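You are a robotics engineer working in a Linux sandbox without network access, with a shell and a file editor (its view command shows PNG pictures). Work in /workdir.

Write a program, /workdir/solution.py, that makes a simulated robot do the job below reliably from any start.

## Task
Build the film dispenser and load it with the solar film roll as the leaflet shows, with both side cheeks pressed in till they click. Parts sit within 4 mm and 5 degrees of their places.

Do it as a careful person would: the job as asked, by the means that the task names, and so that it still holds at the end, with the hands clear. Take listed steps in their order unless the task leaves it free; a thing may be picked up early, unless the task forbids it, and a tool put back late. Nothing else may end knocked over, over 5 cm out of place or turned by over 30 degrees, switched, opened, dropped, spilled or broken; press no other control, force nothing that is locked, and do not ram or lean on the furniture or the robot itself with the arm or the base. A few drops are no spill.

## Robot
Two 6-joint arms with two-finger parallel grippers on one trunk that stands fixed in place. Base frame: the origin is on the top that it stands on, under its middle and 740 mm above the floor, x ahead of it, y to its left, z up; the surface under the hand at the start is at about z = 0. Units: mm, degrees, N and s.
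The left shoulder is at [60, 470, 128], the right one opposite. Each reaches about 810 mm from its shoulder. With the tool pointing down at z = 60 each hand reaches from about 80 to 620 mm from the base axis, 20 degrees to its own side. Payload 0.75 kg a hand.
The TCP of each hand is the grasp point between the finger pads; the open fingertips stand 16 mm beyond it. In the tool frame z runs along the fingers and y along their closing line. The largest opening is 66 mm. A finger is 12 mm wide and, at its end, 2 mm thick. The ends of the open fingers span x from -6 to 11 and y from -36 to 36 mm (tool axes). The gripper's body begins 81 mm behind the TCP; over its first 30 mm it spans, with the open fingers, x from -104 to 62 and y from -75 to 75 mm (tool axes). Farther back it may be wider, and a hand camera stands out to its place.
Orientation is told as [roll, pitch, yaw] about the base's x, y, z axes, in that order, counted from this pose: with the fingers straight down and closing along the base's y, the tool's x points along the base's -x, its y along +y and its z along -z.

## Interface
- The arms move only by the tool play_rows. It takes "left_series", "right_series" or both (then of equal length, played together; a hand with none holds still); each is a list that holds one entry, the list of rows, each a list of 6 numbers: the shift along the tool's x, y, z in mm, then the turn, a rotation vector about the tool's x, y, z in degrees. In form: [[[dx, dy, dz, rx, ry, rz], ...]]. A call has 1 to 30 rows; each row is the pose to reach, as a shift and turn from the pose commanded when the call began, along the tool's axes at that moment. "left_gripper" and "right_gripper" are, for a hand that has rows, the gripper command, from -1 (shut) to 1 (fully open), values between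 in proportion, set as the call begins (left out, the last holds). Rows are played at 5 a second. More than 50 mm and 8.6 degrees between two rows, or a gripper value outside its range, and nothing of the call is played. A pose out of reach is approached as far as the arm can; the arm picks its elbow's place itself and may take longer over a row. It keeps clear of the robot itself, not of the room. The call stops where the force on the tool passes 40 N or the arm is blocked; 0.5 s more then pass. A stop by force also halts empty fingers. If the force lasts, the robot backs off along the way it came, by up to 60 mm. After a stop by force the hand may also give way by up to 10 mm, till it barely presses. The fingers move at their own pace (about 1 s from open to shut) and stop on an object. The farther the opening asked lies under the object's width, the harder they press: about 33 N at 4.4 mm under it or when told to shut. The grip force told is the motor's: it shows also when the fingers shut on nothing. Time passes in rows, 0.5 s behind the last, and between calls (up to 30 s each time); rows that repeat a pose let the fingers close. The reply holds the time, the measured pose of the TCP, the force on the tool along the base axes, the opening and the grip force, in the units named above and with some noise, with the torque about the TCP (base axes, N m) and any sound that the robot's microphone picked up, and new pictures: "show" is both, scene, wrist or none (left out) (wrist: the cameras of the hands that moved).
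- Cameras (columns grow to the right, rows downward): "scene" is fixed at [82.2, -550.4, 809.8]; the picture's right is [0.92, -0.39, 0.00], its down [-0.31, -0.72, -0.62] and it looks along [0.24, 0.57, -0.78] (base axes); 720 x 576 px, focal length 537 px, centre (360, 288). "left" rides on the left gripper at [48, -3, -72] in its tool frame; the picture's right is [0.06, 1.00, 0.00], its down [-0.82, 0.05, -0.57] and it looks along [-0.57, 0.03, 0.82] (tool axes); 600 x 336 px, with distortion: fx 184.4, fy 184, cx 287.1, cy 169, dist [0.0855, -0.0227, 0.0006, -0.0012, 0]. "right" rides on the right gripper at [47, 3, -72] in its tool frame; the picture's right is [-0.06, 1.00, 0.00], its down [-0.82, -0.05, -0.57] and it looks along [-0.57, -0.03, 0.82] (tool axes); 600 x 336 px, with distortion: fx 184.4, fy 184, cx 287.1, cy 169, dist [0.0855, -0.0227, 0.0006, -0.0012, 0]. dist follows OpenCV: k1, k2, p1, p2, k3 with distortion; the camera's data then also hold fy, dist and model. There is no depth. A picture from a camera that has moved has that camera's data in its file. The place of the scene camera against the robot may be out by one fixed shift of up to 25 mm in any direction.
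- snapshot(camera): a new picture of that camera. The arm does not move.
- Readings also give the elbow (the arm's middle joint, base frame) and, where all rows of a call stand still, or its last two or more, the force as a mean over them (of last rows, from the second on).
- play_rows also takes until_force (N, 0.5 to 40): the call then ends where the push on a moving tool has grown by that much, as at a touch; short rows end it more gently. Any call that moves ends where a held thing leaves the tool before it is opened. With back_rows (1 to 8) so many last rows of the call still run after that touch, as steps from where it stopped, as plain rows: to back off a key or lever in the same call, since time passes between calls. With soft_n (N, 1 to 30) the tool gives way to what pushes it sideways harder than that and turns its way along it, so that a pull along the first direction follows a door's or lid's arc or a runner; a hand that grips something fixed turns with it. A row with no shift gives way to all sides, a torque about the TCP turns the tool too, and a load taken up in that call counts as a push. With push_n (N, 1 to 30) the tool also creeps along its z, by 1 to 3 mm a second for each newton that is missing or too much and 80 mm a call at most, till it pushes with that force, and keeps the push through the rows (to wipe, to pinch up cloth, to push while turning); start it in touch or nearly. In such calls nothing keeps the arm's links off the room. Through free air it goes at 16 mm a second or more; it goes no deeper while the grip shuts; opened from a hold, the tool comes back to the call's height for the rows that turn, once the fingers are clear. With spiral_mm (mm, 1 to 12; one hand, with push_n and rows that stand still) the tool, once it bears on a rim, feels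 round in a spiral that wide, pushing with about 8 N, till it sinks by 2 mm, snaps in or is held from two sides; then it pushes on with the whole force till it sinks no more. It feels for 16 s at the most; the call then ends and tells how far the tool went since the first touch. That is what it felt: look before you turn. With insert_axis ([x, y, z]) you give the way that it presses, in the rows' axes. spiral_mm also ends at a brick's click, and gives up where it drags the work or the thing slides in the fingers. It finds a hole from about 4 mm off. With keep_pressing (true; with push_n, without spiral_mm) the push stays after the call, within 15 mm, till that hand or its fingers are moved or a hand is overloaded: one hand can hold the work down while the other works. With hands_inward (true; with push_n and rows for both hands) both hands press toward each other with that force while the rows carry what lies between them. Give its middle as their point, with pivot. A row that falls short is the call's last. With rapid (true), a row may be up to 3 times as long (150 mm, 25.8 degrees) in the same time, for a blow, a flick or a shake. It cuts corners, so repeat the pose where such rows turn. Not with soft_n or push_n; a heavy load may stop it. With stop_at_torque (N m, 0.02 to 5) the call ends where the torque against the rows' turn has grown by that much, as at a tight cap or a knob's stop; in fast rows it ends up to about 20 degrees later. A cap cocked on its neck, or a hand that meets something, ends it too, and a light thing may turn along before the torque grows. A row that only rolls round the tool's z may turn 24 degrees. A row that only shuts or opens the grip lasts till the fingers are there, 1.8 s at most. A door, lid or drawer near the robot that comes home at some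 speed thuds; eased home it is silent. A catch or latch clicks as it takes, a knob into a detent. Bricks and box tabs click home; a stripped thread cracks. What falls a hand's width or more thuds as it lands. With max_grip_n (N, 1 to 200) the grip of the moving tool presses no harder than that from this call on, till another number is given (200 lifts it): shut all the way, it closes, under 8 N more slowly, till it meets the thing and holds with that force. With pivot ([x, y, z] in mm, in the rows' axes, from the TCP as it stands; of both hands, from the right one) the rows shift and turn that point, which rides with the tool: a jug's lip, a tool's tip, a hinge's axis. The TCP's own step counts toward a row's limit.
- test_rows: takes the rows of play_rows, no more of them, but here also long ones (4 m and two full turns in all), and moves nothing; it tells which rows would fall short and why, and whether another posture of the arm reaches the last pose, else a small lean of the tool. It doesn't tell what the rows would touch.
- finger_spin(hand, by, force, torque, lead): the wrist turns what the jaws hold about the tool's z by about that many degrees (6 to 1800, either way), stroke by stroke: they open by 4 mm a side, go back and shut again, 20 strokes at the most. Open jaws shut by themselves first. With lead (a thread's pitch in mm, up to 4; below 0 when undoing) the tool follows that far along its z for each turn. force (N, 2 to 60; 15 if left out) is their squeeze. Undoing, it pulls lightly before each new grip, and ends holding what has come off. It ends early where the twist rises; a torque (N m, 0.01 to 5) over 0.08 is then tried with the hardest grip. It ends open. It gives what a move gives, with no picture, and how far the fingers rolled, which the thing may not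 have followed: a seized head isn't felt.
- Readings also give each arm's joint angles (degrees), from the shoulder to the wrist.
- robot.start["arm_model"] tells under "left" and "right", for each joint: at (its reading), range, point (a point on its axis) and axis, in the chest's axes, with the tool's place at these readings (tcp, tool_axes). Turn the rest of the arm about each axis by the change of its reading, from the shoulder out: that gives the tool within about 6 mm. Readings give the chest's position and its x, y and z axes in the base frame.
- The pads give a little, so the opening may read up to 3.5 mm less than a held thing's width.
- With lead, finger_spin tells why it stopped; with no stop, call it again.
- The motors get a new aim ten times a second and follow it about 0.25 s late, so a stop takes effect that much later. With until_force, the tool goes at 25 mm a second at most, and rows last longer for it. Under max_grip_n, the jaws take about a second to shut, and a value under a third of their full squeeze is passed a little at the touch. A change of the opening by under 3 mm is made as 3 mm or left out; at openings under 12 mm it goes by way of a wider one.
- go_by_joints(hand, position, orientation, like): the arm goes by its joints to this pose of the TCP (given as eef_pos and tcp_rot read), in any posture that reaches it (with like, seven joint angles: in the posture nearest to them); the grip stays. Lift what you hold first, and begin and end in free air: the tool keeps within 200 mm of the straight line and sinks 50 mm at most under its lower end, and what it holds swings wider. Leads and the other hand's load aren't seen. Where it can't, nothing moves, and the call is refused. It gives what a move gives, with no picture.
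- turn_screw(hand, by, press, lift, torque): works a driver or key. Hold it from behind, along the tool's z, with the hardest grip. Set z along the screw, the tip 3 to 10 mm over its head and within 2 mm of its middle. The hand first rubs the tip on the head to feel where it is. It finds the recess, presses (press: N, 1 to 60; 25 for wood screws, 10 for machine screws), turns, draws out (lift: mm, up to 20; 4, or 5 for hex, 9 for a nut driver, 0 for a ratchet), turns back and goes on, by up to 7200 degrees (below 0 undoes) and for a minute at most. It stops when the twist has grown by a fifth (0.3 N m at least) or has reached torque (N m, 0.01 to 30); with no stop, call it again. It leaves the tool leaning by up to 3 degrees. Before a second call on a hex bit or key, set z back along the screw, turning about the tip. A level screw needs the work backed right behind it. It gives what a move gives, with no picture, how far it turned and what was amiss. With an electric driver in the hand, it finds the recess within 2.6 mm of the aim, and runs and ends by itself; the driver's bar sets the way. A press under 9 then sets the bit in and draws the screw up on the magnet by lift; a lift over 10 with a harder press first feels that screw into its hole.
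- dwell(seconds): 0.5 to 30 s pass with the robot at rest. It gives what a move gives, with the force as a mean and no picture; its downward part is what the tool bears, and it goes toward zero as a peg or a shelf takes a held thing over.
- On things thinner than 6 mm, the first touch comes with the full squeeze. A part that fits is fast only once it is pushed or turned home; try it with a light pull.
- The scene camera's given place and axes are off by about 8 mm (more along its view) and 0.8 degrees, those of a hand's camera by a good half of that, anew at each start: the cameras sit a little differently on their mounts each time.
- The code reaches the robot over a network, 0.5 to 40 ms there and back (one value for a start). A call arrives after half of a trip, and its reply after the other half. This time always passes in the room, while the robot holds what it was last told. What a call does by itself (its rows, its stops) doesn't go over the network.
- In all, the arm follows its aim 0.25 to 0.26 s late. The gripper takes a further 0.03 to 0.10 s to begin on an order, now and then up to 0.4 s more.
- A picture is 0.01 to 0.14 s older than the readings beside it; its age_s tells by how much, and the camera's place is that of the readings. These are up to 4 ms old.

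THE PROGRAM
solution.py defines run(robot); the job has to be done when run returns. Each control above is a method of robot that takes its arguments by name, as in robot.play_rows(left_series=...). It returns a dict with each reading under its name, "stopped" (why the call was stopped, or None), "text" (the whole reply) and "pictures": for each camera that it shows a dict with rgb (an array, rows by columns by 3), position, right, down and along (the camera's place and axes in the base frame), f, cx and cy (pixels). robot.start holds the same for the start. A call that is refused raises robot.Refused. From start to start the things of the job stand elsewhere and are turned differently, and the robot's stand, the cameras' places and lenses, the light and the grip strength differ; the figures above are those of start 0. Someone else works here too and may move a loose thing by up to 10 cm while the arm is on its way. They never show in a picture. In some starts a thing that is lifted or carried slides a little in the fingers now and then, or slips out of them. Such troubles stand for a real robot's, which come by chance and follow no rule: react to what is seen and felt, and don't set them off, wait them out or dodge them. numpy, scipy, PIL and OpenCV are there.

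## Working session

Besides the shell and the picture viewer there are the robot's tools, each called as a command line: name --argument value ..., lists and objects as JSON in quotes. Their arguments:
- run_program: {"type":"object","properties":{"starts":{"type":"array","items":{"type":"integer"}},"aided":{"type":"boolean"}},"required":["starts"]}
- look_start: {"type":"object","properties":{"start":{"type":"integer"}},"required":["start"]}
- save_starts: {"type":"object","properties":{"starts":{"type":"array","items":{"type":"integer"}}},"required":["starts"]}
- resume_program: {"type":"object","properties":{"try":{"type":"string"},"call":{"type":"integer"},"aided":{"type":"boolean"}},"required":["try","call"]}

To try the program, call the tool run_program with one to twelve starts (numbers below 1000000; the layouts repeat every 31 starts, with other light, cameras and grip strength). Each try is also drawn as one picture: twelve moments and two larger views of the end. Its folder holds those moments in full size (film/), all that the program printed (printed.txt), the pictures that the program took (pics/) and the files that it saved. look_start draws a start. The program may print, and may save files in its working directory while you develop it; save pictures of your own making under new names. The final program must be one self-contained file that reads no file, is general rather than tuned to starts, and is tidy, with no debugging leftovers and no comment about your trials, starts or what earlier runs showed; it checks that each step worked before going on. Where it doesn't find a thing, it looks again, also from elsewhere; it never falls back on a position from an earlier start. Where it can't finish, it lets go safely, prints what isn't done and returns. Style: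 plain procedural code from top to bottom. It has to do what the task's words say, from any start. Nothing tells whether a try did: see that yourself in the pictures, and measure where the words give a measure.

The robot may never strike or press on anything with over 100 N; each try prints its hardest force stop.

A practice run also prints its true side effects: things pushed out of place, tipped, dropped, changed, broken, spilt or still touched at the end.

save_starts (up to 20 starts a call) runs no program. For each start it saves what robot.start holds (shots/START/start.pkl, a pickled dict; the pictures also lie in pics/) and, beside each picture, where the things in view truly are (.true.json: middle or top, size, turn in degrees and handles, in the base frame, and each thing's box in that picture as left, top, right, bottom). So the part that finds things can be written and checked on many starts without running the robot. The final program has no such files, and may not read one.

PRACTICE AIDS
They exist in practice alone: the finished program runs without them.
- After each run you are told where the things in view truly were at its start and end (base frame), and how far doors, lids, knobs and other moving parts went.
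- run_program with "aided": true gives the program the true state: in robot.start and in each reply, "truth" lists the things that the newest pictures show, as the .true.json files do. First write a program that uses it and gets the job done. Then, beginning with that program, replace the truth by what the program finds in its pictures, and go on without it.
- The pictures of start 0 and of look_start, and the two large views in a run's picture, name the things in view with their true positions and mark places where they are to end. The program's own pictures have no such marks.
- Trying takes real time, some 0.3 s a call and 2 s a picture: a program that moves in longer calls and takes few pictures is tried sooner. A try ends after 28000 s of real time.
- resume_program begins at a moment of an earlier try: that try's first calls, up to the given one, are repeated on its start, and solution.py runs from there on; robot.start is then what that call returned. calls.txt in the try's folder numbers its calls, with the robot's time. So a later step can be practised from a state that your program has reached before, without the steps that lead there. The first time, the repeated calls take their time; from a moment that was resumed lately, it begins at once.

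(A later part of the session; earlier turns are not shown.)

```bash
cd /workdir; cat src/9_run.py src/dev.py build.sh
```

```text
# ---------------------------------------------------------------- the job

ATTEMPTS = 12


def withdraw(world):
    """Takes both hands clear of the work, with whatever they still hold."""
    for arm in sorted(world.arms, key=lambda arm: -tool_pose(arm)[Z, 3]):
        arm.claims = []
        if arm.load and not holds(arm, arm.load.kind):
            lose(arm.load)
            arm.load = None
        if not arm.load and arm.width < OPEN - 3:
            set_fingers(world, arm, arm.width + 8)
        tool = tool_pose(arm)
        if tool[Z, 3] < 170 and (arm.width < OPEN - 3 or clearance(world, arm, arm.q, floor=LOW_FLOOR) < 20):
            clear = shift(0, 0, 175 - tool[Z, 3]) @ tool if arm.load else tool @ shift(0, 0, -BACK_OFF)
            path = straight_path(arm, tool, clear, 10)
            path = path[np.minimum.accumulate(joint_room(path)) > min(-2, joint_room(arm.q))]
            if len(path):
                follow(world, arm, path)
        if not arm.load and arm.width < OPEN - 3:
            set_fingers(world, arm, OPEN)
        if route(world, arm, TUCKED) is not None:  # else the other hand has to go first
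            park(world, arm)
    for arm in world.arms:
        park(world, arm)


def install(world, kind, seat):
    """Brings a part of the kind into the seat, beginning anew after each mishap."""
    parts = [part for part in world.parts if part.kind is kind and part.seat is None]
    for _ in range(ATTEMPTS):
        try:
            withdraw(world)
            world.floor = HIGH_FLOOR
            if world.base.pose is None:
                find_again(world, world.base)
            for part in parts:
                if part.pose is None:
                    find_again(world, part, seat)
            world.floor = LOW_FLOOR
            for part in parts:
                if sits_in(world, part, seat) and (kind.round or part.clicked):
                    part.pose, part.seat = None, seat
                    world.base.shape = join([world.base.shape, placed(kind.shape, seat)])
                    return
            arm = next((arm for arm in world.arms if arm.load), None)
            if arm:
                arm.setbacks += 1
            if arm and arm.setbacks > 2 and kind.round:
                put_back(world, arm)
                continue
            if not arm:
                plan = choose_plan(world, kind, seat)
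                note_plan(plan)
                arm = plan.arm
                take(world, plan)
            put_in(world, arm, arm.goal)
        except Trouble as trouble:
            print(f'While fitting the {kind.name}: {trouble}.')
    raise Trouble(f'the {kind.name} could not be fitted')


def run(robot):
    world = new_world(robot)
    try:
        survey(world)
        for kind, seats in STEPS:
            supply = [part.pose[:3, 3] for part in world.parts if part.kind is kind and part.pose is not None]
            shoulder = SHOULDERS['right' if supply and supply[0][Y] < 0 else 'left']
            for seat in sorted(seats, key=lambda seat: -norm((world.base.pose @ seat)[:3, 3] - shoulder)):
                install(world, kind, seat)
        print('The dispenser is built and loaded.')
    except Trouble as trouble:
        left_over = ', '.join(part.kind.name for part in world.parts if part.seat is None)
        print(f'Giving up, because {trouble}. Not fitted: {left_over}.')
        for arm in world.arms:
            with suppress(Trouble):
                withdraw(world)
                if arm.load:
                    put_back(world, arm)
        with suppress(Trouble):
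            withdraw(world)


# ================= DEV HARNESS (not part of the final program)
import pickle, time, traceback
np.set_printoptions(precision=2, suppress=True, linewidth=170)
LOG = []
class Spy:
    def __init__(self, robot): self.r = robot; self.start = robot.start; self.Refused = robot.Refused; LOG.append(('start', {}, robot.start, time.process_time()))
    def __getattr__(self, name):
        f = getattr(self.r, name)
        def call(**kw):
            reply = f(**kw); LOG.append((name, kw, reply, time.process_time())); return reply
        return call
_run = run
def fmt(x): return ' '.join(f'{v:.1f}' for v in np.ravel(x)) if isinstance(x, np.ndarray) else str(x)
TEXT = []
_print = print
def print(*a): TEXT.append(f'{len(LOG) - 1} ' + ' '.join(map(str, a))); _print(TEXT[-1][:600])
def note(*a): TEXT.append(f'  {len(LOG) - 1} ' + ' '.join(map(fmt, a)))
def report(tag, f, absolute=False):
    if f is None: return note(tag, None)
    note(tag, unstep(f.pose) if absolute else f.change, f'n{f.count} b{f.blank} sh{f.share:.2f} sup{f.support:.2f} sd', f.spread[:3])
def note_plan(p):
    note('PLAN', p.part.kind.name, p.arm.name, round(p.cost), 'lean/slide/roll', p.lean, p.along, int(round(np.degrees(np.arcsin(p.take.turn[2, 1])))), 'SPARE' * is_spare(p.part.kind, p.seat))
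WORLD = []; NOTES = {}
_new_world = new_world
def new_world(robot):
    WORLD.append(_new_world(robot)); return WORLD[0]
_taken_view = taken_view
def taken_view(world, arm, picture):
    import sys
    f = sys._getframe(1); names = []
    while f and len(names) < 6: names.append(f.f_code.co_name); f = f.f_back
    NOTES[len(LOG) - 1] = dict(where=names, poses=[t.pose for t in world.things], seats=[p.seat for p in world.parts], stand=[p.shape is CHEEK_IN_STAND for p in world.parts],
        loads=[(next(i for i, p in enumerate(world.parts) if p is a.load), a.grip) if a.load else None for a in world.arms])
    return _taken_view(world, arm, picture)
def run(robot):
    t = time.process_time()
    try: _run(Spy(robot))
    except Exception: note(traceback.format_exc()); print('FAILED', traceback.format_exc()[-250:])
    finally:
        print('calls', len(LOG), 'pictures', sum(len(x[2].get('pictures', {})) for x in LOG), 'cpu', round(time.process_time() - t), 'time', LOG[-1][2].get('time'))
        open('notes.txt', 'w').write('\n'.join(TEXT) + '\n')
        pickle.dump((LOG, NOTES, [(a.errors, a.tint) for a in WORLD[0].arms]), open('log.pkl', 'wb'))
#!/bin/sh
cd /workdir/src; cat [1-9]_*.py > ../sol.py
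if [ "$1" = final ]; then cp ../sol.py ../solution.py; else cat ../sol.py dev.py $1 > ../solution.py; fi
cd ..; python3 -c "import solution"
```

```bash
cd /workdir; cat src/1_geometry.py src/2_shapes.py src/3_arm.py
```

```text
"""Builds the film dispenser and loads it with the solar film roll.

The hand cameras find the parts and, by looking at the base, measure the errors of the arms. One hand
then fetches a part while the other one watches it being lined up with its seat. Poses are 4 x 4
matrices; lengths are in mm, angles in degrees, forces in N.
"""
from contextlib import suppress
from functools import cache
from itertools import product
from types import SimpleNamespace as Record

import cv2
import numpy as np
from numpy.linalg import inv, norm
from scipy.optimize import least_squares
from scipy.spatial import ConvexHull
from scipy.spatial.transform import Rotation


class Trouble(Exception):
    """A step did not go as planned."""


# ---------------------------------------------------------------- poses

X, Y, Z = range(3)


def shift(x, y, z):
    pose = np.zeros(np.broadcast(x, y, z).shape + (4, 4)) + np.eye(4)
    pose[..., X, 3], pose[..., Y, 3], pose[..., Z, 3] = x, y, z
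    return pose


def turn(axis, angle):
    pose = np.zeros(np.shape(angle) + (4, 4)) + np.eye(4)
    i, j = (axis + 1) % 3, (axis + 2) % 3
    pose[..., i, i] = pose[..., j, j] = np.cos(np.radians(angle))
    pose[..., j, i] = np.sin(np.radians(angle))
    pose[..., i, j] = -pose[..., j, i]
    return pose


def step(change):
    """The pose for a shift and a rotation vector."""
    change = np.array(change, float)
    pose = shift(*change.T[:3])
    pose[..., :3, :3] = Rotation.from_rotvec(change[..., 3:], degrees=True).as_matrix()
    return pose


def unstep(pose):
    rotation = Rotation.from_matrix(pose[..., :3, :3]).as_rotvec(degrees=True)
    return np.concatenate([pose[..., :3, 3], rotation], -1)


def apply(pose, points):
    return points @ pose[..., :3, :3].swapaxes(-1, -2) + pose[..., None, :3, 3]


def unit(vectors):
    return vectors / (norm(vectors, axis=-1, keepdims=True) + 1e-12)


# ---------------------------------------------------------------- shapes of the things

GREY, RIM, YELLOW, BLUE, TEAL, WHITE, BLACK, TABLE, OTHER = range(9)


def solid(points, colour):
    """A convex body: its bounding planes, and its edges as two ends and two face normals."""
    points = np.array(points, float)
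    hull = ConvexHull(points)
    faces = np.round(hull.equations, 5) + 0.0
    edges = []
    for i, corners in enumerate(hull.simplices):
        for k, j in enumerate(hull.neighbors[i]):
            skin_side = np.ptp(points[:, Z]) < 0.3 and max(faces[i, Z], faces[j, Z]) < 0.9
            if j > i and faces[i, :3] @ faces[j, :3] < 0.9999 and not skin_side:
                edges.append([*points[np.delete(corners, k)], faces[i, :3], faces[j, :3]])
    return Record(planes=np.unique(faces, axis=0), first=np.array([0]), colour=np.array([colour]),
                  edges=np.array(edges), owner=np.zeros(len(edges), int))


def box(x, y, z, colour):
    return solid(list(product(x, y, z)), colour)


def rod(half_length, radius, colour, sides=24):
    angles = np.arange(sides) * 2 * np.pi / sides
    ring = radius * np.c_[np.cos(angles), np.sin(angles)]
    return solid([(x, y, z) for x in (-half_length, half_length) for y, z in ring], colour)


def join(shapes):
    planes = np.cumsum([0] + [len(shape.planes) for shape in shapes])
    bodies = np.cumsum([0] + [len(shape.first) for shape in shapes])
    return Record(planes=np.vstack([shape.planes for shape in shapes]),
                  first=np.concatenate([shape.first + n for shape, n in zip(shapes, planes)]),
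                  colour=np.concatenate([shape.colour for shape in shapes]),
                  edges=np.vstack([shape.edges for shape in shapes]),
                  owner=np.concatenate([shape.owner + n for shape, n in zip(shapes, bodies)]))


def placed(shape, pose):
    edges = shape.edges @ pose[:3, :3].T
    edges[:, :2] += pose[:3, 3]
    return Record(planes=shape.planes @ inv(pose), first=shape.first, colour=shape.colour, edges=edges,
                  owner=shape.owner)


def cast(shape, eye, rays, margin=0.0):
    """How far each ray runs until it meets the shape (inf: never), and which body it meets."""
    rate = rays.astype('f4') @ shape.planes[:, :3].T.astype('f4')
    height = (shape.planes[:, :3] @ eye + shape.planes[:, 3] - margin).astype('f4')
    crossing = -height / np.where(abs(rate) < 1e-9, 1e-9, rate)
    entry = np.maximum.reduceat(np.where(rate <= -1e-9, crossing, -1e9), shape.first, axis=1)
    leave = np.minimum.reduceat(np.where(rate > -1e-9, crossing, 1e9), shape.first, axis=1)
    entry = np.where((entry < leave) & (leave > 0), entry, np.inf)
    return entry.min(1), entry.argmin(1)


def distance_to(shape, points):
    """A lower bound of each point's distance from the shape."""
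    planes = shape.planes.astype('f4')
    heights = planes[:, :3] @ points.reshape(-1, 3).T.astype('f4') + planes[:, 3:]
    bodies = [body.max(0) for body in np.split(heights, shape.first[1:])]
    return np.min(bodies, axis=0).reshape(points.shape[:-1])


PLATE_BOTTOM, PLATE_TOP, END_WALL_TOP, SIDE_WALL_TOP = 3.0, 8.8, 20.8, 23.2
CHANNEL_X, CHANNEL_Y = 128.3, 2.6
CHEEK_FOOT = 72.0  # below the cheek's origin, which is where the fingers pinch its tower
INNER_NOTCH, OUTER_NOTCH, NOTCH_FLOOR = 22.0, 60.0, 30.0
ROLLER_RADIUS, PIN_RADIUS, FILM_RADIUS = 11.0, 4.0, 27.0


def base_shape():
    """x runs from channel to channel, and the FILM OUT stripe lies towards -y."""
    channel = []
    for side in (-1, 1):
        section = [(5.5, PLATE_TOP), (5.5, END_WALL_TOP), (7.1, SIDE_WALL_TOP - 0.1),
                   (11.6, SIDE_WALL_TOP - 0.1), (11.6, PLATE_TOP)]
        end = (side * 75.85, side * 81.2)
        channel += [solid([(side * x, y, z) for x, z in section for y in (-76.5, 76.5)], GREY),
                    box((side * 7.1, side * 11.6), (-76.5, 76.5), (SIDE_WALL_TOP - 0.1, SIDE_WALL_TOP), RIM),
                    box((-11.4, 11.4), end, (PLATE_TOP, END_WALL_TOP - 0.1), GREY),
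                    box((-11.4, 11.4), end, (END_WALL_TOP - 0.1, END_WALL_TOP), RIM)]
    return join([box((-150, 150), (-92.5, 92.5), (PLATE_BOTTOM, PLATE_TOP), GREY),
                 box((-110.8, 110.8), (-91.4, -74.4), (PLATE_TOP, PLATE_TOP + 0.2), YELLOW),
                 *[placed(join(channel), shift(x, CHANNEL_Y, 0)) for x in (-CHANNEL_X, CHANNEL_X)]])


def without_long_rims(shape):
    """The look of a channel's long rims changes with what hangs over them, so then they are no guide."""
    keep = (shape.colour[shape.owner] != RIM) | (norm(shape.edges[:, 1] - shape.edges[:, 0], axis=1) < 100)
    return Record(**{**vars(shape), 'edges': shape.edges[keep], 'owner': shape.owner[keep]})


def cheek_shape():
    """x runs through the cheek, y along its foot."""
    def tooth(left, right, low, top):
        return [(left, low), (right, low), (right, top - 4.2), (right - 2.6, top), (left + 2.6, top),
                (left, top - 4.2)]

    teeth = [tooth(INNER_NOTCH + 4.5, OUTER_NOTCH - 4.5, 20, 50.2), tooth(OUTER_NOTCH + 4.5, 75, 20, 50.2),
             tooth(4.8, 13.5, 70, 120)]
    halves = [[(75, 0), (75, NOTCH_FLOOR)], [(17.5, 20), (17.5, 43), (13.5, 52.5)], [(13.5, 40), (13.5, 85.4)]]
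    profiles = teeth + [[(-y, z) for y, z in profile] for profile in teeth]
    profiles += [half + [(-y, z) for y, z in half] for half in halves]
    return join([solid([(x, y, z - CHEEK_FOOT) for x in (-5, 5) for y, z in profile], BLUE)
                 for profile in profiles])


def roller_shape(colour):
    return join([rod(120, ROLLER_RADIUS, colour), rod(138, PIN_RADIUS, OTHER, 8)])


@cache
def fingers_shape(width):
    """Both fingers in the tool's frame, from cross sections along them."""
    sections = [(16, (-4, 7), (0, 2.5)), (-37, (-20, 20.5), (3, 21)), (-55, (-26, 31), (4, 20)),
                (-81, (-30, 32), (4, 20))]
    return join([solid([(x, side * (y + width / 2), z) for z, xs, ys in sections[i:i + 2]
                        for x in xs for y in ys], OTHER) for side in (-1, 1) for i in range(3)])


def row_of_balls(start, end, count):
    """Balls (x, y, z, radius) stand for whatever moves when room is checked."""
    return np.linspace(start, end, count)


BASE = base_shape()
CHEEK = cheek_shape()
CHEEK_IN_STAND = join([CHEEK, box((-11, 11), (-81, 81), (-9 - CHEEK_FOOT, 14 - CHEEK_FOOT), OTHER)])
FILM_ROLL = join([rod(119, FILM_RADIUS - 0.5, TEAL, 32), rod(119.2, FILM_RADIUS - 0.6, OTHER, 32)])
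LEAFLET = join([solid([(x, y + back, z) for x in (-210, 210) for y, z in ((-97, 0), (50.5, 265))
                       for back in (0, 3)], WHITE),
                solid([(x, y, z) for x in (-190, 190) for y, z in ((-90, 0), (40, 235), (97, 0))], OTHER)])
CHEEK_BALLS = np.vstack([row_of_balls((0, -68, z - CHEEK_FOOT, 8), (0, 68, z - CHEEK_FOOT, 8), 9)
                         for z in (8, 42)] + [row_of_balls((0, 0, -10, 14), (0, 0, 36, 14), 3)])
ROLLER_BALLS = row_of_balls((-128, 0, 0, 12), (128, 0, 0, 12), 17)
FILM_BALLS = row_of_balls((-103, 0, 0, 30), (103, 0, 0, 30), 9)


# ---------------------------------------------------------------- model of an arm

SHOULDERS = {'left': (60, 470, 128), 'right': (60, -470, 128)}
UPPER_ARM, FOREARM, HAND = (60, 0, 300), 300, 199.7
LOWEST_JOINTS = np.array([-165, -98, 35, -120, 12, -168])
HIGHEST_JOINTS = np.array([165, 65, 168, 120, 120, 168])
STIFFNESS = np.radians([43e3, 265e3, 227e3, 10.4e3, 37e3, 10.4e3])  # N mm per degree
OPEN = 66.0
UPPER_ARM_BALLS = row_of_balls((0, 0, 60, 42), (20, 0, 300, 50), 6)
FOREARM_BALLS = row_of_balls((0, 0, 0, 48), (250, 0, 0, 42), 7)
HAND_BALLS = np.vstack([row_of_balls((-14, -60, -97, 22), (-14, 60, -97, 22), 6),
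                        row_of_balls((12, -60, -97, 22), (12, 60, -97, 22), 6),
                        row_of_balls((-55, 0, -122, 30), (-92, 0, -118, 36), 2),
                        row_of_balls((30, 0, -92, 14), (48, 0, -86, 18), 2),
                        row_of_balls((0, 0, -135, 44), (0, 0, -200, 48), 3)])
FINGER_BALLS = np.vstack([row_of_balls((side * 4, 1.5, 14, 2), (side * 13, 13, -40, 12), 6)
                          for side in (-1, 1)] + [(-16, 12, -62, 14), (16, 12, -62, 14)])
TRUNK_BALLS = np.vstack([[(0, 0, 20, 64), (0, 0, 70, 52)], row_of_balls((0, 0, 110, 32), (-180, 0, 600, 32), 12),
                         *[[(x, y, 0, 112), (x, y, z - 20, 66)] for x, y, z in SHOULDERS.values()]])
MOUNT_BALLS = np.array([(x, y, 48, 110) for x, y, _ in SHOULDERS.values()])  # the robot keeps its hands out of these


def links(arm, q):
    """The frame behind each joint; the last one is the tool's."""
    q = np.moveaxis(np.asarray(q, float), -1, 0)
    waist = shift(*SHOULDERS[arm.name]) @ turn(Z, q[0])
    upper = waist @ turn(Y, q[1])
    elbow = upper @ shift(*UPPER_ARM) @ turn(Y, q[2] - 90)
    twist = elbow @ shift(FOREARM, 0, 0) @ turn(X, q[3])
    wrist = twist @ turn(Y, q[4])
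    return waist, upper, elbow, twist, wrist, wrist @ turn(X, q[5]) @ shift(HAND, 0, 0) @ turn(Y, 90)


def tool_pose(arm, q=None):
    return links(arm, arm.q if q is None else q)[-1]


def joints_for(arm, pose):
    """Joint angles with the elbow up. A pose beyond the reach gives a stretched elbow."""
    x, y, z = np.moveaxis(pose[..., :3, 3] - HAND * pose[..., :3, Z] - SHOULDERS[arm.name], -1, 0)
    radius, upper = np.hypot(x, y), norm(UPPER_ARM)
    span = np.hypot(radius, z)
    cosine = (upper ** 2 + span ** 2 - FOREARM ** 2) / (2 * upper * span)
    rise = np.arctan2(z, radius) + np.arccos(np.clip(cosine, -1, 1))
    waist = np.degrees(np.arctan2(y, x))
    shoulder = np.degrees(np.arctan2(UPPER_ARM[Z], UPPER_ARM[X]) - rise)
    dip = np.degrees(np.arctan2(upper * np.sin(rise) - z, radius - upper * np.cos(rise)))
    hand = turn(Y, -dip) @ turn(Z, -waist) @ pose @ turn(Y, -90)
    wrist = np.degrees([np.arctan2(hand[..., Y, X], -hand[..., Z, X]), np.arccos(hand[..., X, X].clip(-1, 1)),
                        np.arctan2(hand[..., X, Y], hand[..., X, Z])])
    return np.stack([waist, shoulder, dip - shoulder + 90, *wrist], -1)


def joint_room(q):
    """Degrees left before the nearest joint limit, or before the camera mount meets the forearm."""
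    folded = np.interp(abs(q[..., 5]), (100, 140), (120, 98)) - q[..., 4]
    return np.minimum(np.minimum(q - LOWEST_JOINTS, HIGHEST_JOINTS - q).min(-1), folded)


def friction_band(arm, q):
    """Middle and half width of the range by which a resting joint's command may differ from its angle."""
    waist, _, elbow, twist, _, _ = links(arm, q)
    upper_load = (inv(waist) @ twist)[X, 3] / 400
    fore_load = waist[:3, X] @ elbow[:3, X]
    high = np.array([0.11, 0.22 - 0.34 * upper_load, -0.04 * fore_load, 0.14, 0.18, 0.2])
    low = np.array([-0.11, 0.3 - 1.93 * upper_load, -0.93 * fore_load, -0.14, -0.18, -0.2])
    return (high + low) / 2, np.maximum(0.43 * (high - low), 0.05)


def give_under(arm, q, force):
    """How far beyond its angle each joint must be commanded for the tool to push with this force."""
    frames = links(arm, q)
    tip = frames[-1][:3, 3]
    levers = [np.cross(frame[:3, axis], tip - frame[:3, 3]) for frame, axis in zip(frames, (Z, Y, Y, X, Y, Z))]
    return np.array(levers) @ force / STIFFNESS


def carry_balls(pose, balls):
    centres = apply(pose, balls[:, :3])
    return np.concatenate([centres, np.broadcast_to(balls[:, 3:], centres.shape[:-1] + (1,))], -1)


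def hand_balls(width):
    finger = FINGER_BALLS + (0, width / 2, 0, 0)
    return np.vstack([HAND_BALLS, finger, finger * (1, -1, 1, 1)])


def arm_balls(arm):
    """The room that an arm takes up now, and in the postures that it has claimed."""
    _, upper, elbow, _, _, tool = links(arm, [arm.q, *arm.claims])
    return np.concatenate([carry_balls(upper, UPPER_ARM_BALLS), carry_balls(elbow, FOREARM_BALLS),
                           carry_balls(tool, hand_balls(arm.width))], 1).reshape(-1, 4)
```

```bash
cd /workdir; cat src/4_vision.py
```

```text
# ---------------------------------------------------------------- pictures

PICTURE = np.array([600, 336])


def project(lens, points):
    x, y = np.moveaxis(points[..., :2] / np.maximum(points[..., 2:], 1e-3), -1, 0)
    k1, k2, p1, p2, k3 = lens.distortion
    square = np.minimum(x * x + y * y, 3.8)
    gain = 1 + square * (k1 + square * (k2 + square * k3))
    bent = [x * gain + 2 * p1 * x * y + p2 * (square + 2 * x * x),
            y * gain + 2 * p2 * x * y + p1 * (square + 2 * y * y)]
    return np.stack(bent, -1) * lens.focal + lens.centre


def rays_through(lens, pixels):
    rays = np.concatenate([(pixels - lens.centre) / lens.focal, np.ones_like(pixels[..., :1])], -1)
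    for _ in range(5):
        rays[..., :2] += 0.9 * (pixels - project(lens, rays)) / lens.focal
    return rays


def in_picture(pixels, border):
    return ((pixels > border) & (pixels < PICTURE - 1 - border)).all(-1)


def sample(image, pixels):
    return cv2.remap(image, pixels.astype('f4'), None, cv2.INTER_LINEAR, borderMode=cv2.BORDER_REPLICATE)


def log_colours(rgb):
    """Red over green, blue over green, and green itself, as logarithms."""
    red, green, blue = np.moveaxis(np.log(rgb + 8), -1, 0)
    return np.stack([red - green, blue - green, green], -1)


def table_tint(images):
    """The grey-green of the table as one camera renders it."""
    red, blue, level = log_colours(np.array(images)[:, ::2, ::2]).reshape(-1, 3).T
    lit = (level > 4.1) & (level < 5.5)
    counts = np.histogram2d(red[lit], blue[lit], bins=80, range=[(-0.5, 0.3), (-0.45, 0.35)])[0]
    counts = cv2.GaussianBlur(counts, (0, 0), 1.5)
    peaks = (counts == cv2.dilate(counts, np.ones((5, 5)))) & (counts > 0.04 * counts.max())
    tints = np.argwhere(peaks) * 0.01 - (0.495, 0.445)
    odds = np.log(counts[peaks]) - ((tints.sum(1) + 0.16) / 0.05) ** 2 / 2 - (np.ptp(tints, 1) / 0.25) ** 2 / 2
    near = lit & (norm(np.c_[red, blue] - tints[odds.argmax()], axis=1) < 0.035)
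    return np.median([red[near], blue[near]], axis=1)


def relative_colours(image, tint):
    """Log colours counted from the table's, which takes out colour cast and exposure."""
    colours = log_colours(image) - (*tint, 0)
    table = (norm(colours[..., :2], axis=-1) < 0.04) & (colours[..., 2] > 4.1)
    level = np.median(colours[table][:, 2]) if table.sum() > 3000 else 5.1
    burnt_out = image.min(-1, keepdims=True) > 247
    return np.where(burnt_out, (0.1, 0.1, 0.5), colours - (0, 0, level)).astype('f4')


def likeness(colours, colour):
    """How well relative colours suit one of the things' colours, from 0 to 1."""
    def over(value, softness):
        return 0.5 + 0.5 * np.tanh(value / softness)

    red, blue, level = np.moveaxis(colours, -1, 0)
    if colour == TABLE:
        return over(0.06 - np.hypot(red, blue), 0.02)
    if colour == YELLOW:
        return over(-blue - 0.1 - 0.8 * np.maximum(red, 0.15), 0.1)
    if colour == BLUE:
        return over(blue - 0.31 + 0.1 * np.clip(-level - 0.4, 0, 1), 0.06)
    if colour == TEAL:
        return over(0.03 - red, 0.05) * over(blue - 0.07, 0.03) * over(0.36 - blue, 0.05)
    if colour == BLACK:
        return over(-level - 0.45, 0.15) * over(0.33 - blue, 0.06) * over(red + blue - 0.11, 0.05)
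    neutral = (over(red + blue - 0.11, 0.05) * over(0.33 - blue, 0.06) * over(0.17 - red + blue, 0.06)
               * over(red + 0.06, 0.05))
    if colour == WHITE:  # brighter than the base's grey, or in the shade at least warmer
        return neutral * np.maximum(over(level - 0.2, 0.1), over(red - blue, 0.025) * over(level + 0.65, 0.2))
    return neutral * over(0.5 - level, 0.1)


def set_camera(view, errors):
    """Places a view's camera, given the arm's six joint errors and the six of the camera's mount."""
    view.in_tool = step(errors[6:]) @ view.mount
    view.camera = tool_pose(view.arm, view.reading + errors[:6]) @ view.in_tool
    return view.camera


def first_met(view, scenery, rays):
    """The depth and colour of what each ray meets first of the fingers, the robot and the scenery."""
    eye, directions = view.camera[:3, 3], rays @ view.camera[:3, :3].T
    centres, radii = view.balls[:, :3] - eye, view.balls[:, 3] + 3
    along = unit(directions) @ centres.T
    hit = (along > 0) & ((centres ** 2).sum(1) - along ** 2 < radii ** 2)
    fingers = cast(view.fingers, view.in_tool[:3, 3], rays @ view.in_tool[:3, :3].T, view.arm.finger_margin)[0]
    depth = np.minimum(fingers, np.where(hit, along - radii, np.inf).min(1) / norm(rays, axis=1))
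    colour = np.where(np.isfinite(depth), BLACK, TABLE)
    for shape in scenery:
        meets, body = cast(shape, eye, directions, 1.5)
        colour, depth = np.where(meets < depth, shape.colour[body], colour), np.minimum(depth, meets)
    return depth, colour


# ---------------------------------------------------------------- fitting a shape to its edges

VIEW_SPREAD = np.array([1.2, 1.2, 1.2, 0.2, 0.2, 0.2])  # what calibration leaves of a camera's error
BLUR_SPREAD = 0.3  # pixels by which an outline may look too wide or too narrow
WIDE, CLOSE = (12, 8, 5, 3, 3), (4, 3, 3)  # pixels within which the rounds of a fit look for edges
ROUND = 0.01  # the spread of a rod's roll about its axis, which does not show


def outline(view, shape, pose, scenery, gap=4):
    """Points on the edges of the shape that should show in the view, with outward normals."""
    seen_as = inv(view.camera) @ pose
    eye, rotation = inv(seen_as)[:3, 3], seen_as[:3, :3]
    faces = shape.edges[:, 2:]
    facing = ((eye - shape.edges[:, :1]) * faces).sum(2) > 0
    colours = shape.colour[shape.owner]
    skin = facing.all(1) & np.isin(colours, (RIM, YELLOW, TEAL)) & (faces.prod(1).sum(1) < 0.9)
    edges = np.flatnonzero(((facing.sum(1) == 1) | skin) & (colours != OTHER))
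    ends = apply(seen_as, shape.edges[edges, :2])
    lengths = norm(ends[:, 1] - ends[:, 0], axis=1) * view.lens.focal[0] / ends[..., Z].mean(1).clip(60)
    counts = np.clip(lengths / gap, 1, 80).astype(int)
    edges = np.repeat(edges, counts)
    spans = shape.edges[edges, 1] - shape.edges[edges, 0]
    ranks = np.arange(len(edges)) - np.repeat(np.cumsum(counts) - counts, counts)
    points = shape.edges[edges, 0] + spans * ((ranks + 0.5) / np.repeat(counts, counts))[:, None]
    seen = apply(seen_as, points)
    pixels = project(view.lens, seen)
    keep = (seen[:, Z] > 15) & in_picture(pixels, 4)
    edges, spans, points, seen, pixels = edges[keep], spans[keep], points[keep], seen[keep], pixels[keep]
    along = (project(view.lens, apply(seen_as, points + 0.2 * unit(spans))) - pixels) / 0.2
    normals = unit(along)[:, ::-1] * (-1, 1)

    def look_beside(offset):
        depth, body = cast(shape, eye, rays_through(view.lens, pixels + offset * normals) @ rotation)
        return depth, np.where(np.isfinite(depth), body, -1)

    (depth_a, body_a), (depth_b, body_b) = look_beside(-0.25), look_beside(0.25)
    owner, colour, colour_of = shape.owner[edges], colours[edges], np.r_[shape.colour, -1]
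    normals[body_b == owner] *= -1
    beside = colour_of[np.where(body_b == owner, body_a, body_b)]
    keep = ((body_a == owner) | (body_b == owner)) & (np.where(body_b == owner, depth_a, depth_b) > seen[:, Z] - 4)
    keep &= (beside != colour) & (colour_of[look_beside(2.5)[1]] != colour)
    keep &= ~((colour == GREY) & (beside >= 0)) & ~((colour == RIM) & (beside == YELLOW))
    keep &= (colour != TEAL) | (norm(eye[1:]) > 110)  # from close by, the film is no more than a mirror
    for offset in (-2, 2):
        depth, behind = first_met(view, scenery, rays_through(view.lens, pixels + offset * normals))
        keep &= (depth > seen[:, Z]) & (behind != colour)
    if shape is CHEEK:  # the shade below a channel's rim looks like the cheek itself
        for offset in (3, 6, 9):
            keep &= first_met(view, scenery, rays_through(view.lens, pixels + offset * normals))[1] != RIM
    moved = project(view.lens, apply(seen_as @ step(0.01 * np.eye(6)), points[keep]))
    slopes = ((moved - pixels[keep]) * normals[keep]).sum(2).T / 0.01
    return Record(points=points[keep], pixels=pixels[keep], normals=normals[keep], colour=colour[keep],
                  beside=beside[keep], behind=behind[keep], slopes=slopes, scale=norm(along[keep], axis=1))


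def match_edges(view, edge, reach):
    """For each outline point: how far out the picture's edge lies, how sure that is, and whether all is blank."""
    if not len(edge.pixels):
        return np.zeros((3, 0))
    offsets = np.arange(-reach - 2.5, reach + 2.51, 0.5)
    pixels = edge.pixels[:, None] + edge.normals[:, None] * offsets[:, None]
    along = edge.normals[:, None, ::-1] * (-1, 1)
    rgb, colours = (np.mean([sample(image, pixels + k * along) for k in (-1, 0, 1)], 0)
                    for image in (view.image, view.colours))
    inner, outer = slice(1, -9), slice(9, -1)
    sure = np.zeros((len(pixels), len(offsets) - 10))
    for colour in np.unique(edge.colour):
        mine = edge.colour == colour
        like = likeness(colours[mine], colour)
        sure[mine] = like[:, inner] * (1 - like[:, outer])
        if colour == BLUE:  # an unlit face shows no colour
            dark = np.maximum(like, 0.5 - 0.5 * np.tanh((colours[mine, :, 2] + 0.6) / 0.15))
            sure[mine] = np.maximum(sure[mine], 0.6 * dark[:, inner] * (1 - dark[:, outer]))
        if colour == TEAL:  # the film mirrors its surroundings along its outline
            deeper = [sample(view.colours, pixels[mine, inner] - depth * edge.normals[mine, None]) for depth in (0, 3, 6)]
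            inside = np.max([weight * likeness(layer, TEAL) for weight, layer in zip((1, 0.8, 0.6), deeper)], axis=0)
            sure[mine] = inside * (1 - like[:, outer])
        if colour == RIM:
            darker = np.clip((colours[mine, 2:-8, 2] - colours[mine, 8:-2, 2]) / 0.2, 0, 1)
            sure[mine] = np.where(edge.beside[mine, None] >= 0, like[:, inner] * darker, sure[mine])
    for backdrop, mine in ((BLUE, edge.behind == BLUE), (TABLE, edge.colour == TEAL)):
        like = likeness(colours[mine], backdrop)
        sure[mine] = np.maximum(sure[mine], 0.6 * (1 - like[:, inner]) * like[:, outer])
    by_tint = (edge.colour == GREY) | ((edge.colour == RIM) & (edge.beside < 0))  # against shade on the table
    by_tint = by_tint[:, None] | ((edge.colour == BLACK)[:, None] & (likeness(colours[:, outer], TABLE) > 0.4))
    contrast = np.where(by_tint[..., None], (-0.5, 1, -0.5), unit(rgb[:, outer] - rgb[:, inner]))
    change = rgb[:, 2:] - rgb[:, :-2]
    before, here, after = ((change[:, 3 + k:k - 5] * contrast).sum(2) for k in range(3))
    sure *= (here >= before) & (here > after) & (here > np.where(by_tint, 1, 2.5))
    sure *= in_picture(pixels[:, 5:-5], 2)
    strength = np.sqrt(here.clip(0) / (here.clip(0) + 20))
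    best = np.arange(len(pixels)), (sure * strength * np.exp(-0.5 * (offsets[5:-5] / reach) ** 2)).argmax(1)
    fraction = (before - after)[best] / np.minimum(before - 2 * here + after, -1e-6)[best]
    blank = norm(np.ptp(colours[:, abs(offsets) <= 3], axis=1), axis=1) < 0.07
    return offsets[5:-5][best[1]] + 0.25 * fraction.clip(-1, 1), sure[best], blank


def adjoint(pose):
    """Turns a small step in the frame of pose's parent into the same motion as a step of pose."""
    return unstep(inv(pose) @ step(0.01 * np.eye(6)) @ pose).T / 0.01


def guess(shape, pose, spread):
    return Record(shape=shape, pose=pose, spread=spread)


def fit(views, guesses, scenery, reaches=WIDE, trusted=None):
    """Moves guessed shapes onto the edges in the pictures. All cameras but the trusted one may give a little."""
    count, middle = len(guesses), guesses[0].pose
    spreads = [item.spread for item in guesses] + [VIEW_SPREAD * (0.01 if view is trusted else 1) for view in views]
    prior = np.diag(np.r_[np.ravel(spreads), np.full(count * len(views), BLUR_SPREAD)] ** -2.0)
    state = np.zeros(len(prior))
    for reach in reaches:
        steps = step(state[:6 * len(spreads)].reshape(-1, 6))
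        poses = [item.pose @ moved for item, moved in zip(guesses, steps)]
        shapes = [placed(item.shape, pose) for item, pose in zip(guesses, poses)]
        rows = []
        for blur, (v, k) in enumerate(product(range(len(views)), range(count)), 6 * len(spreads)):
            pose = middle @ steps[count + v] @ inv(middle) @ poses[k]
            edge = outline(views[v], guesses[k].shape, pose, scenery + shapes[:k] + shapes[k + 1:])
            slopes = np.zeros((len(edge.pixels), len(state)))
            slopes[:, 6 * k:6 * k + 6] = edge.slopes
            slopes[:, 6 * (count + v):6 * (count + v) + 6] = edge.slopes @ adjoint(inv(middle) @ pose)
            slopes[:, blur] = 1
            offsets, sure, blank = match_edges(views[v], edge, reach)
            telling = edge.slopes[:, :3] ** 2 / (0.25 + (edge.slopes[:, :3] ** 2).sum(1, keepdims=True))
            rows.append((slopes, offsets - state[blur] + slopes @ state, sure, blank, np.full(len(sure), k),
                         telling / (telling.sum(0) + 2)))
        slopes, misses, sure, blank, owners, telling = map(np.concatenate, zip(*rows))
        for scale in np.maximum(reach / np.array([1, 2, 4, 4]), 0.7):
            weights = (sure > 0.25) * sure / (1 + ((misses - slopes @ state) / scale) ** 2) ** 2
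            covariance = inv(slopes.T @ (slopes * weights[:, None]) + prior)
            state = covariance @ slopes.T @ (weights * misses)
    good = (sure > 0.25) & (abs(misses - slopes @ state) < 1.2)
    found = []
    for k, item in enumerate(guesses):
        own, hits = slice(6 * k, 6 * k + 6), good[owners == k]
        support = np.min(hits @ telling[owners == k] / (telling[owners == k].sum(0) + 1e-6),
                         where=np.array(item.spread[:3]) > 2.5, initial=1)
        found.append(Record(shape=item.shape, pose=item.pose @ step(state[own]), change=state[own],
                            covariance=covariance[own, own], spread=np.sqrt(np.diag(covariance)[own]),
                            count=hits.sum(), blank=blank[owners == k].sum(), share=hits.sum() / max(len(hits), 1),
                            support=support))
    return found


def borne_out(found):
    """Do the pictures show enough of the fitted edges, also of those that fix what the guess left open?"""
    return found.count >= 16 and found.share > 0.45 and found.support > 0.22


def merit(found):
    return found.count * found.share ** 2 * (0.2 + found.support)


def slid_by(views, rod, scenery):
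    """How far a rod lies off its pose along its own axis, going by where its flanks show and where all is blank."""
    shifts, scores = np.arange(-120, 121, 4), np.zeros(61)
    for view in views:
        edge = outline(view, placed(rod.shape, np.diag([2.2, 1, 1, 1])), rod.pose, scenery)
        offsets, sure, blank = match_edges(view, edge, 2)
        evidence = (1.0 * ((sure > 0.25) & (abs(offsets) < 1.5)) - blank) * np.minimum(edge.scale, 0.7)
        scores += (abs(edge.points[:, X] - shifts[:, None]) < 120) @ evidence
    gains = scores - scores[shifts == 0] - 0.01 * abs(shifts)
    return shifts[gains.argmax()] if gains.max() > 2.8 else 0


def best_of(views, found, starts, spread, scenery, reaches):
    """The fit that does best from some other starting poses, unless an earlier one does nearly as well."""
    tries = [fit(views, [guess(found.shape, start, spread)], scenery, reaches, views[0])[0] for start in starts]
    return max([found, *filter(borne_out, tries)], key=lambda each: merit(each) * (1.2 if each is found else 1))


def firm_fit(world, views, guesses, scenery):
    """Like fit, trusting the first view. Edges that lie side by side mislead, so several starts are tried."""
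    best = fit(views, guesses, scenery, WIDE, views[0])
    for k, item in enumerate(guesses):
        others = scenery + [placed(found.shape, found.pose) for found in best if found is not best[k]]
        spread = np.array(item.spread)
        best[k] = best_of(views, best[k], item.pose @ shift((-3.5, 0, 3.5), 0, 0), spread, others, CLOSE)
        if not borne_out(best[k]):
            offsets = world.random.normal(0, spread, (12, 6)) * np.linspace(0, 6, 12)[:, None]
            best[k] = best_of(views, best[k], item.pose @ step(offsets), 3 * spread, others, WIDE)
        if best[k].share < 0.7:
            offsets = world.random.normal(0, spread, (8, 6))
            best[k] = best_of(views, best[k], best[k].pose @ step(offsets), spread, others, CLOSE)
        if spread[3] == ROUND:
            slid = slid_by(views, best[k], others)
            if slid or best[k].support < 0.6:
                starts = best[k].pose @ shift(slid + np.arange(-26, 27, 13), 0, 0)
                best[k] = best_of(views, best[k], starts, (5, *spread[1:]), others, WIDE)
    return fit(views, [guess(item.shape, found.pose, item.spread) for item, found in zip(guesses, best)], scenery,
               CLOSE, views[0])


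# ---------------------------------------------------------------- searching the table

CELL = 4.0
TABLE_GRID = np.stack(np.meshgrid(np.arange(-120, 780, CELL), np.arange(-780, 720, CELL)), -1)


def colour_map(views, colour, height):
    """The table from above at one height: +1 where the views show the colour, -1 where not, 0 if unseen."""
    total, weight = 0, 0
    points = np.dstack([TABLE_GRID, np.full(TABLE_GRID.shape[:2], height)])
    for view in views:
        seen = apply(inv(view.camera), points)
        pixels = project(view.lens, seen)
        shows = (seen[..., Z] > 40) & in_picture(pixels, 2) & (sample(view.depth, pixels / 4) > seen[..., Z])
        sharpness = shows * (view.camera[Z, 3] - height) * 1e5 / norm(seen, axis=-1).clip(200) ** 3
        total += sharpness * (2 * sample(likeness(view.colours, colour), pixels) - 1)
        weight += sharpness
    return (total / (weight + 0.05)).astype('f4')


def pattern_kernel(patches, yaw):
    """Each patch is a weight and the ranges of |x| and y that it covers."""
    size = int(max(np.hypot(x[1], max(np.abs(y))) for _, x, y in patches) / CELL) + 1
    u, v = np.meshgrid(*[np.arange(-size, size + 1) * CELL] * 2)
    x, y = np.tensordot(turn(Z, -yaw)[:2, :2], [u, v], 1)
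    covers = [(abs(x) >= xs[0]) & (abs(x) <= xs[1]) & (y >= ys[0]) & (y <= ys[1]) for _, xs, ys in patches]
    return sum(patch[0] * cover / cover.sum() for patch, cover in zip(patches, covers)).astype('f4')


def usable_depth(view, scenery, colour):
    """A coarse picture of how deep the view sees; nought where a known thing accounts for the colour."""
    pixels = np.stack(np.meshgrid(*[np.arange(0.0, size, 4) for size in PICTURE]), -1)
    rays = rays_through(view.lens, pixels).reshape(-1, 3)
    depth = first_met(view, [], rays)[0]
    for shape in scenery:
        if colour in shape.colour:
            meets, body = cast(shape, view.camera[:3, 3], rays @ view.camera[:3, :3].T, 3)
            depth[np.isfinite(meets) & (shape.colour[body] == colour)] = 0
    return cv2.erode(depth.clip(0, 5000).reshape(pixels.shape[:2]).astype('f4'), np.ones((2, 2)))


def search(views, pattern, scenery, count):
    """The best few places for a pattern of colour patches at given heights."""
    for view in views:
        view.depth = usable_depth(view, scenery, pattern.layers[0][0])
    maps = [colour_map(views, colour, height) for colour, height, _ in pattern.layers]
    yaws = np.arange(0, pattern.period, 4)
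    scores = np.array([sum(cv2.filter2D(image, -1, pattern_kernel(patches, yaw), borderType=cv2.BORDER_CONSTANT)
                           for image, (_, _, patches) in zip(maps, pattern.layers)) for yaw in yaws])
    places = []
    while len(places) < count and scores.max() > 0.2:
        best, row, column = np.unravel_index(scores.argmax(), scores.shape)
        pose = shift(*TABLE_GRID[row, column], 0) @ turn(Z, yaws[best])
        places.append(pose @ pattern.rest)
        covered = (abs((TABLE_GRID - pose[:2, 3]) @ pose[:2, :2]) < pattern.extent).all(-1)
        scores[np.cos(2 * np.pi * (yaws - yaws[best]) / pattern.period) > -0.5] *= ~covered
    return places
```

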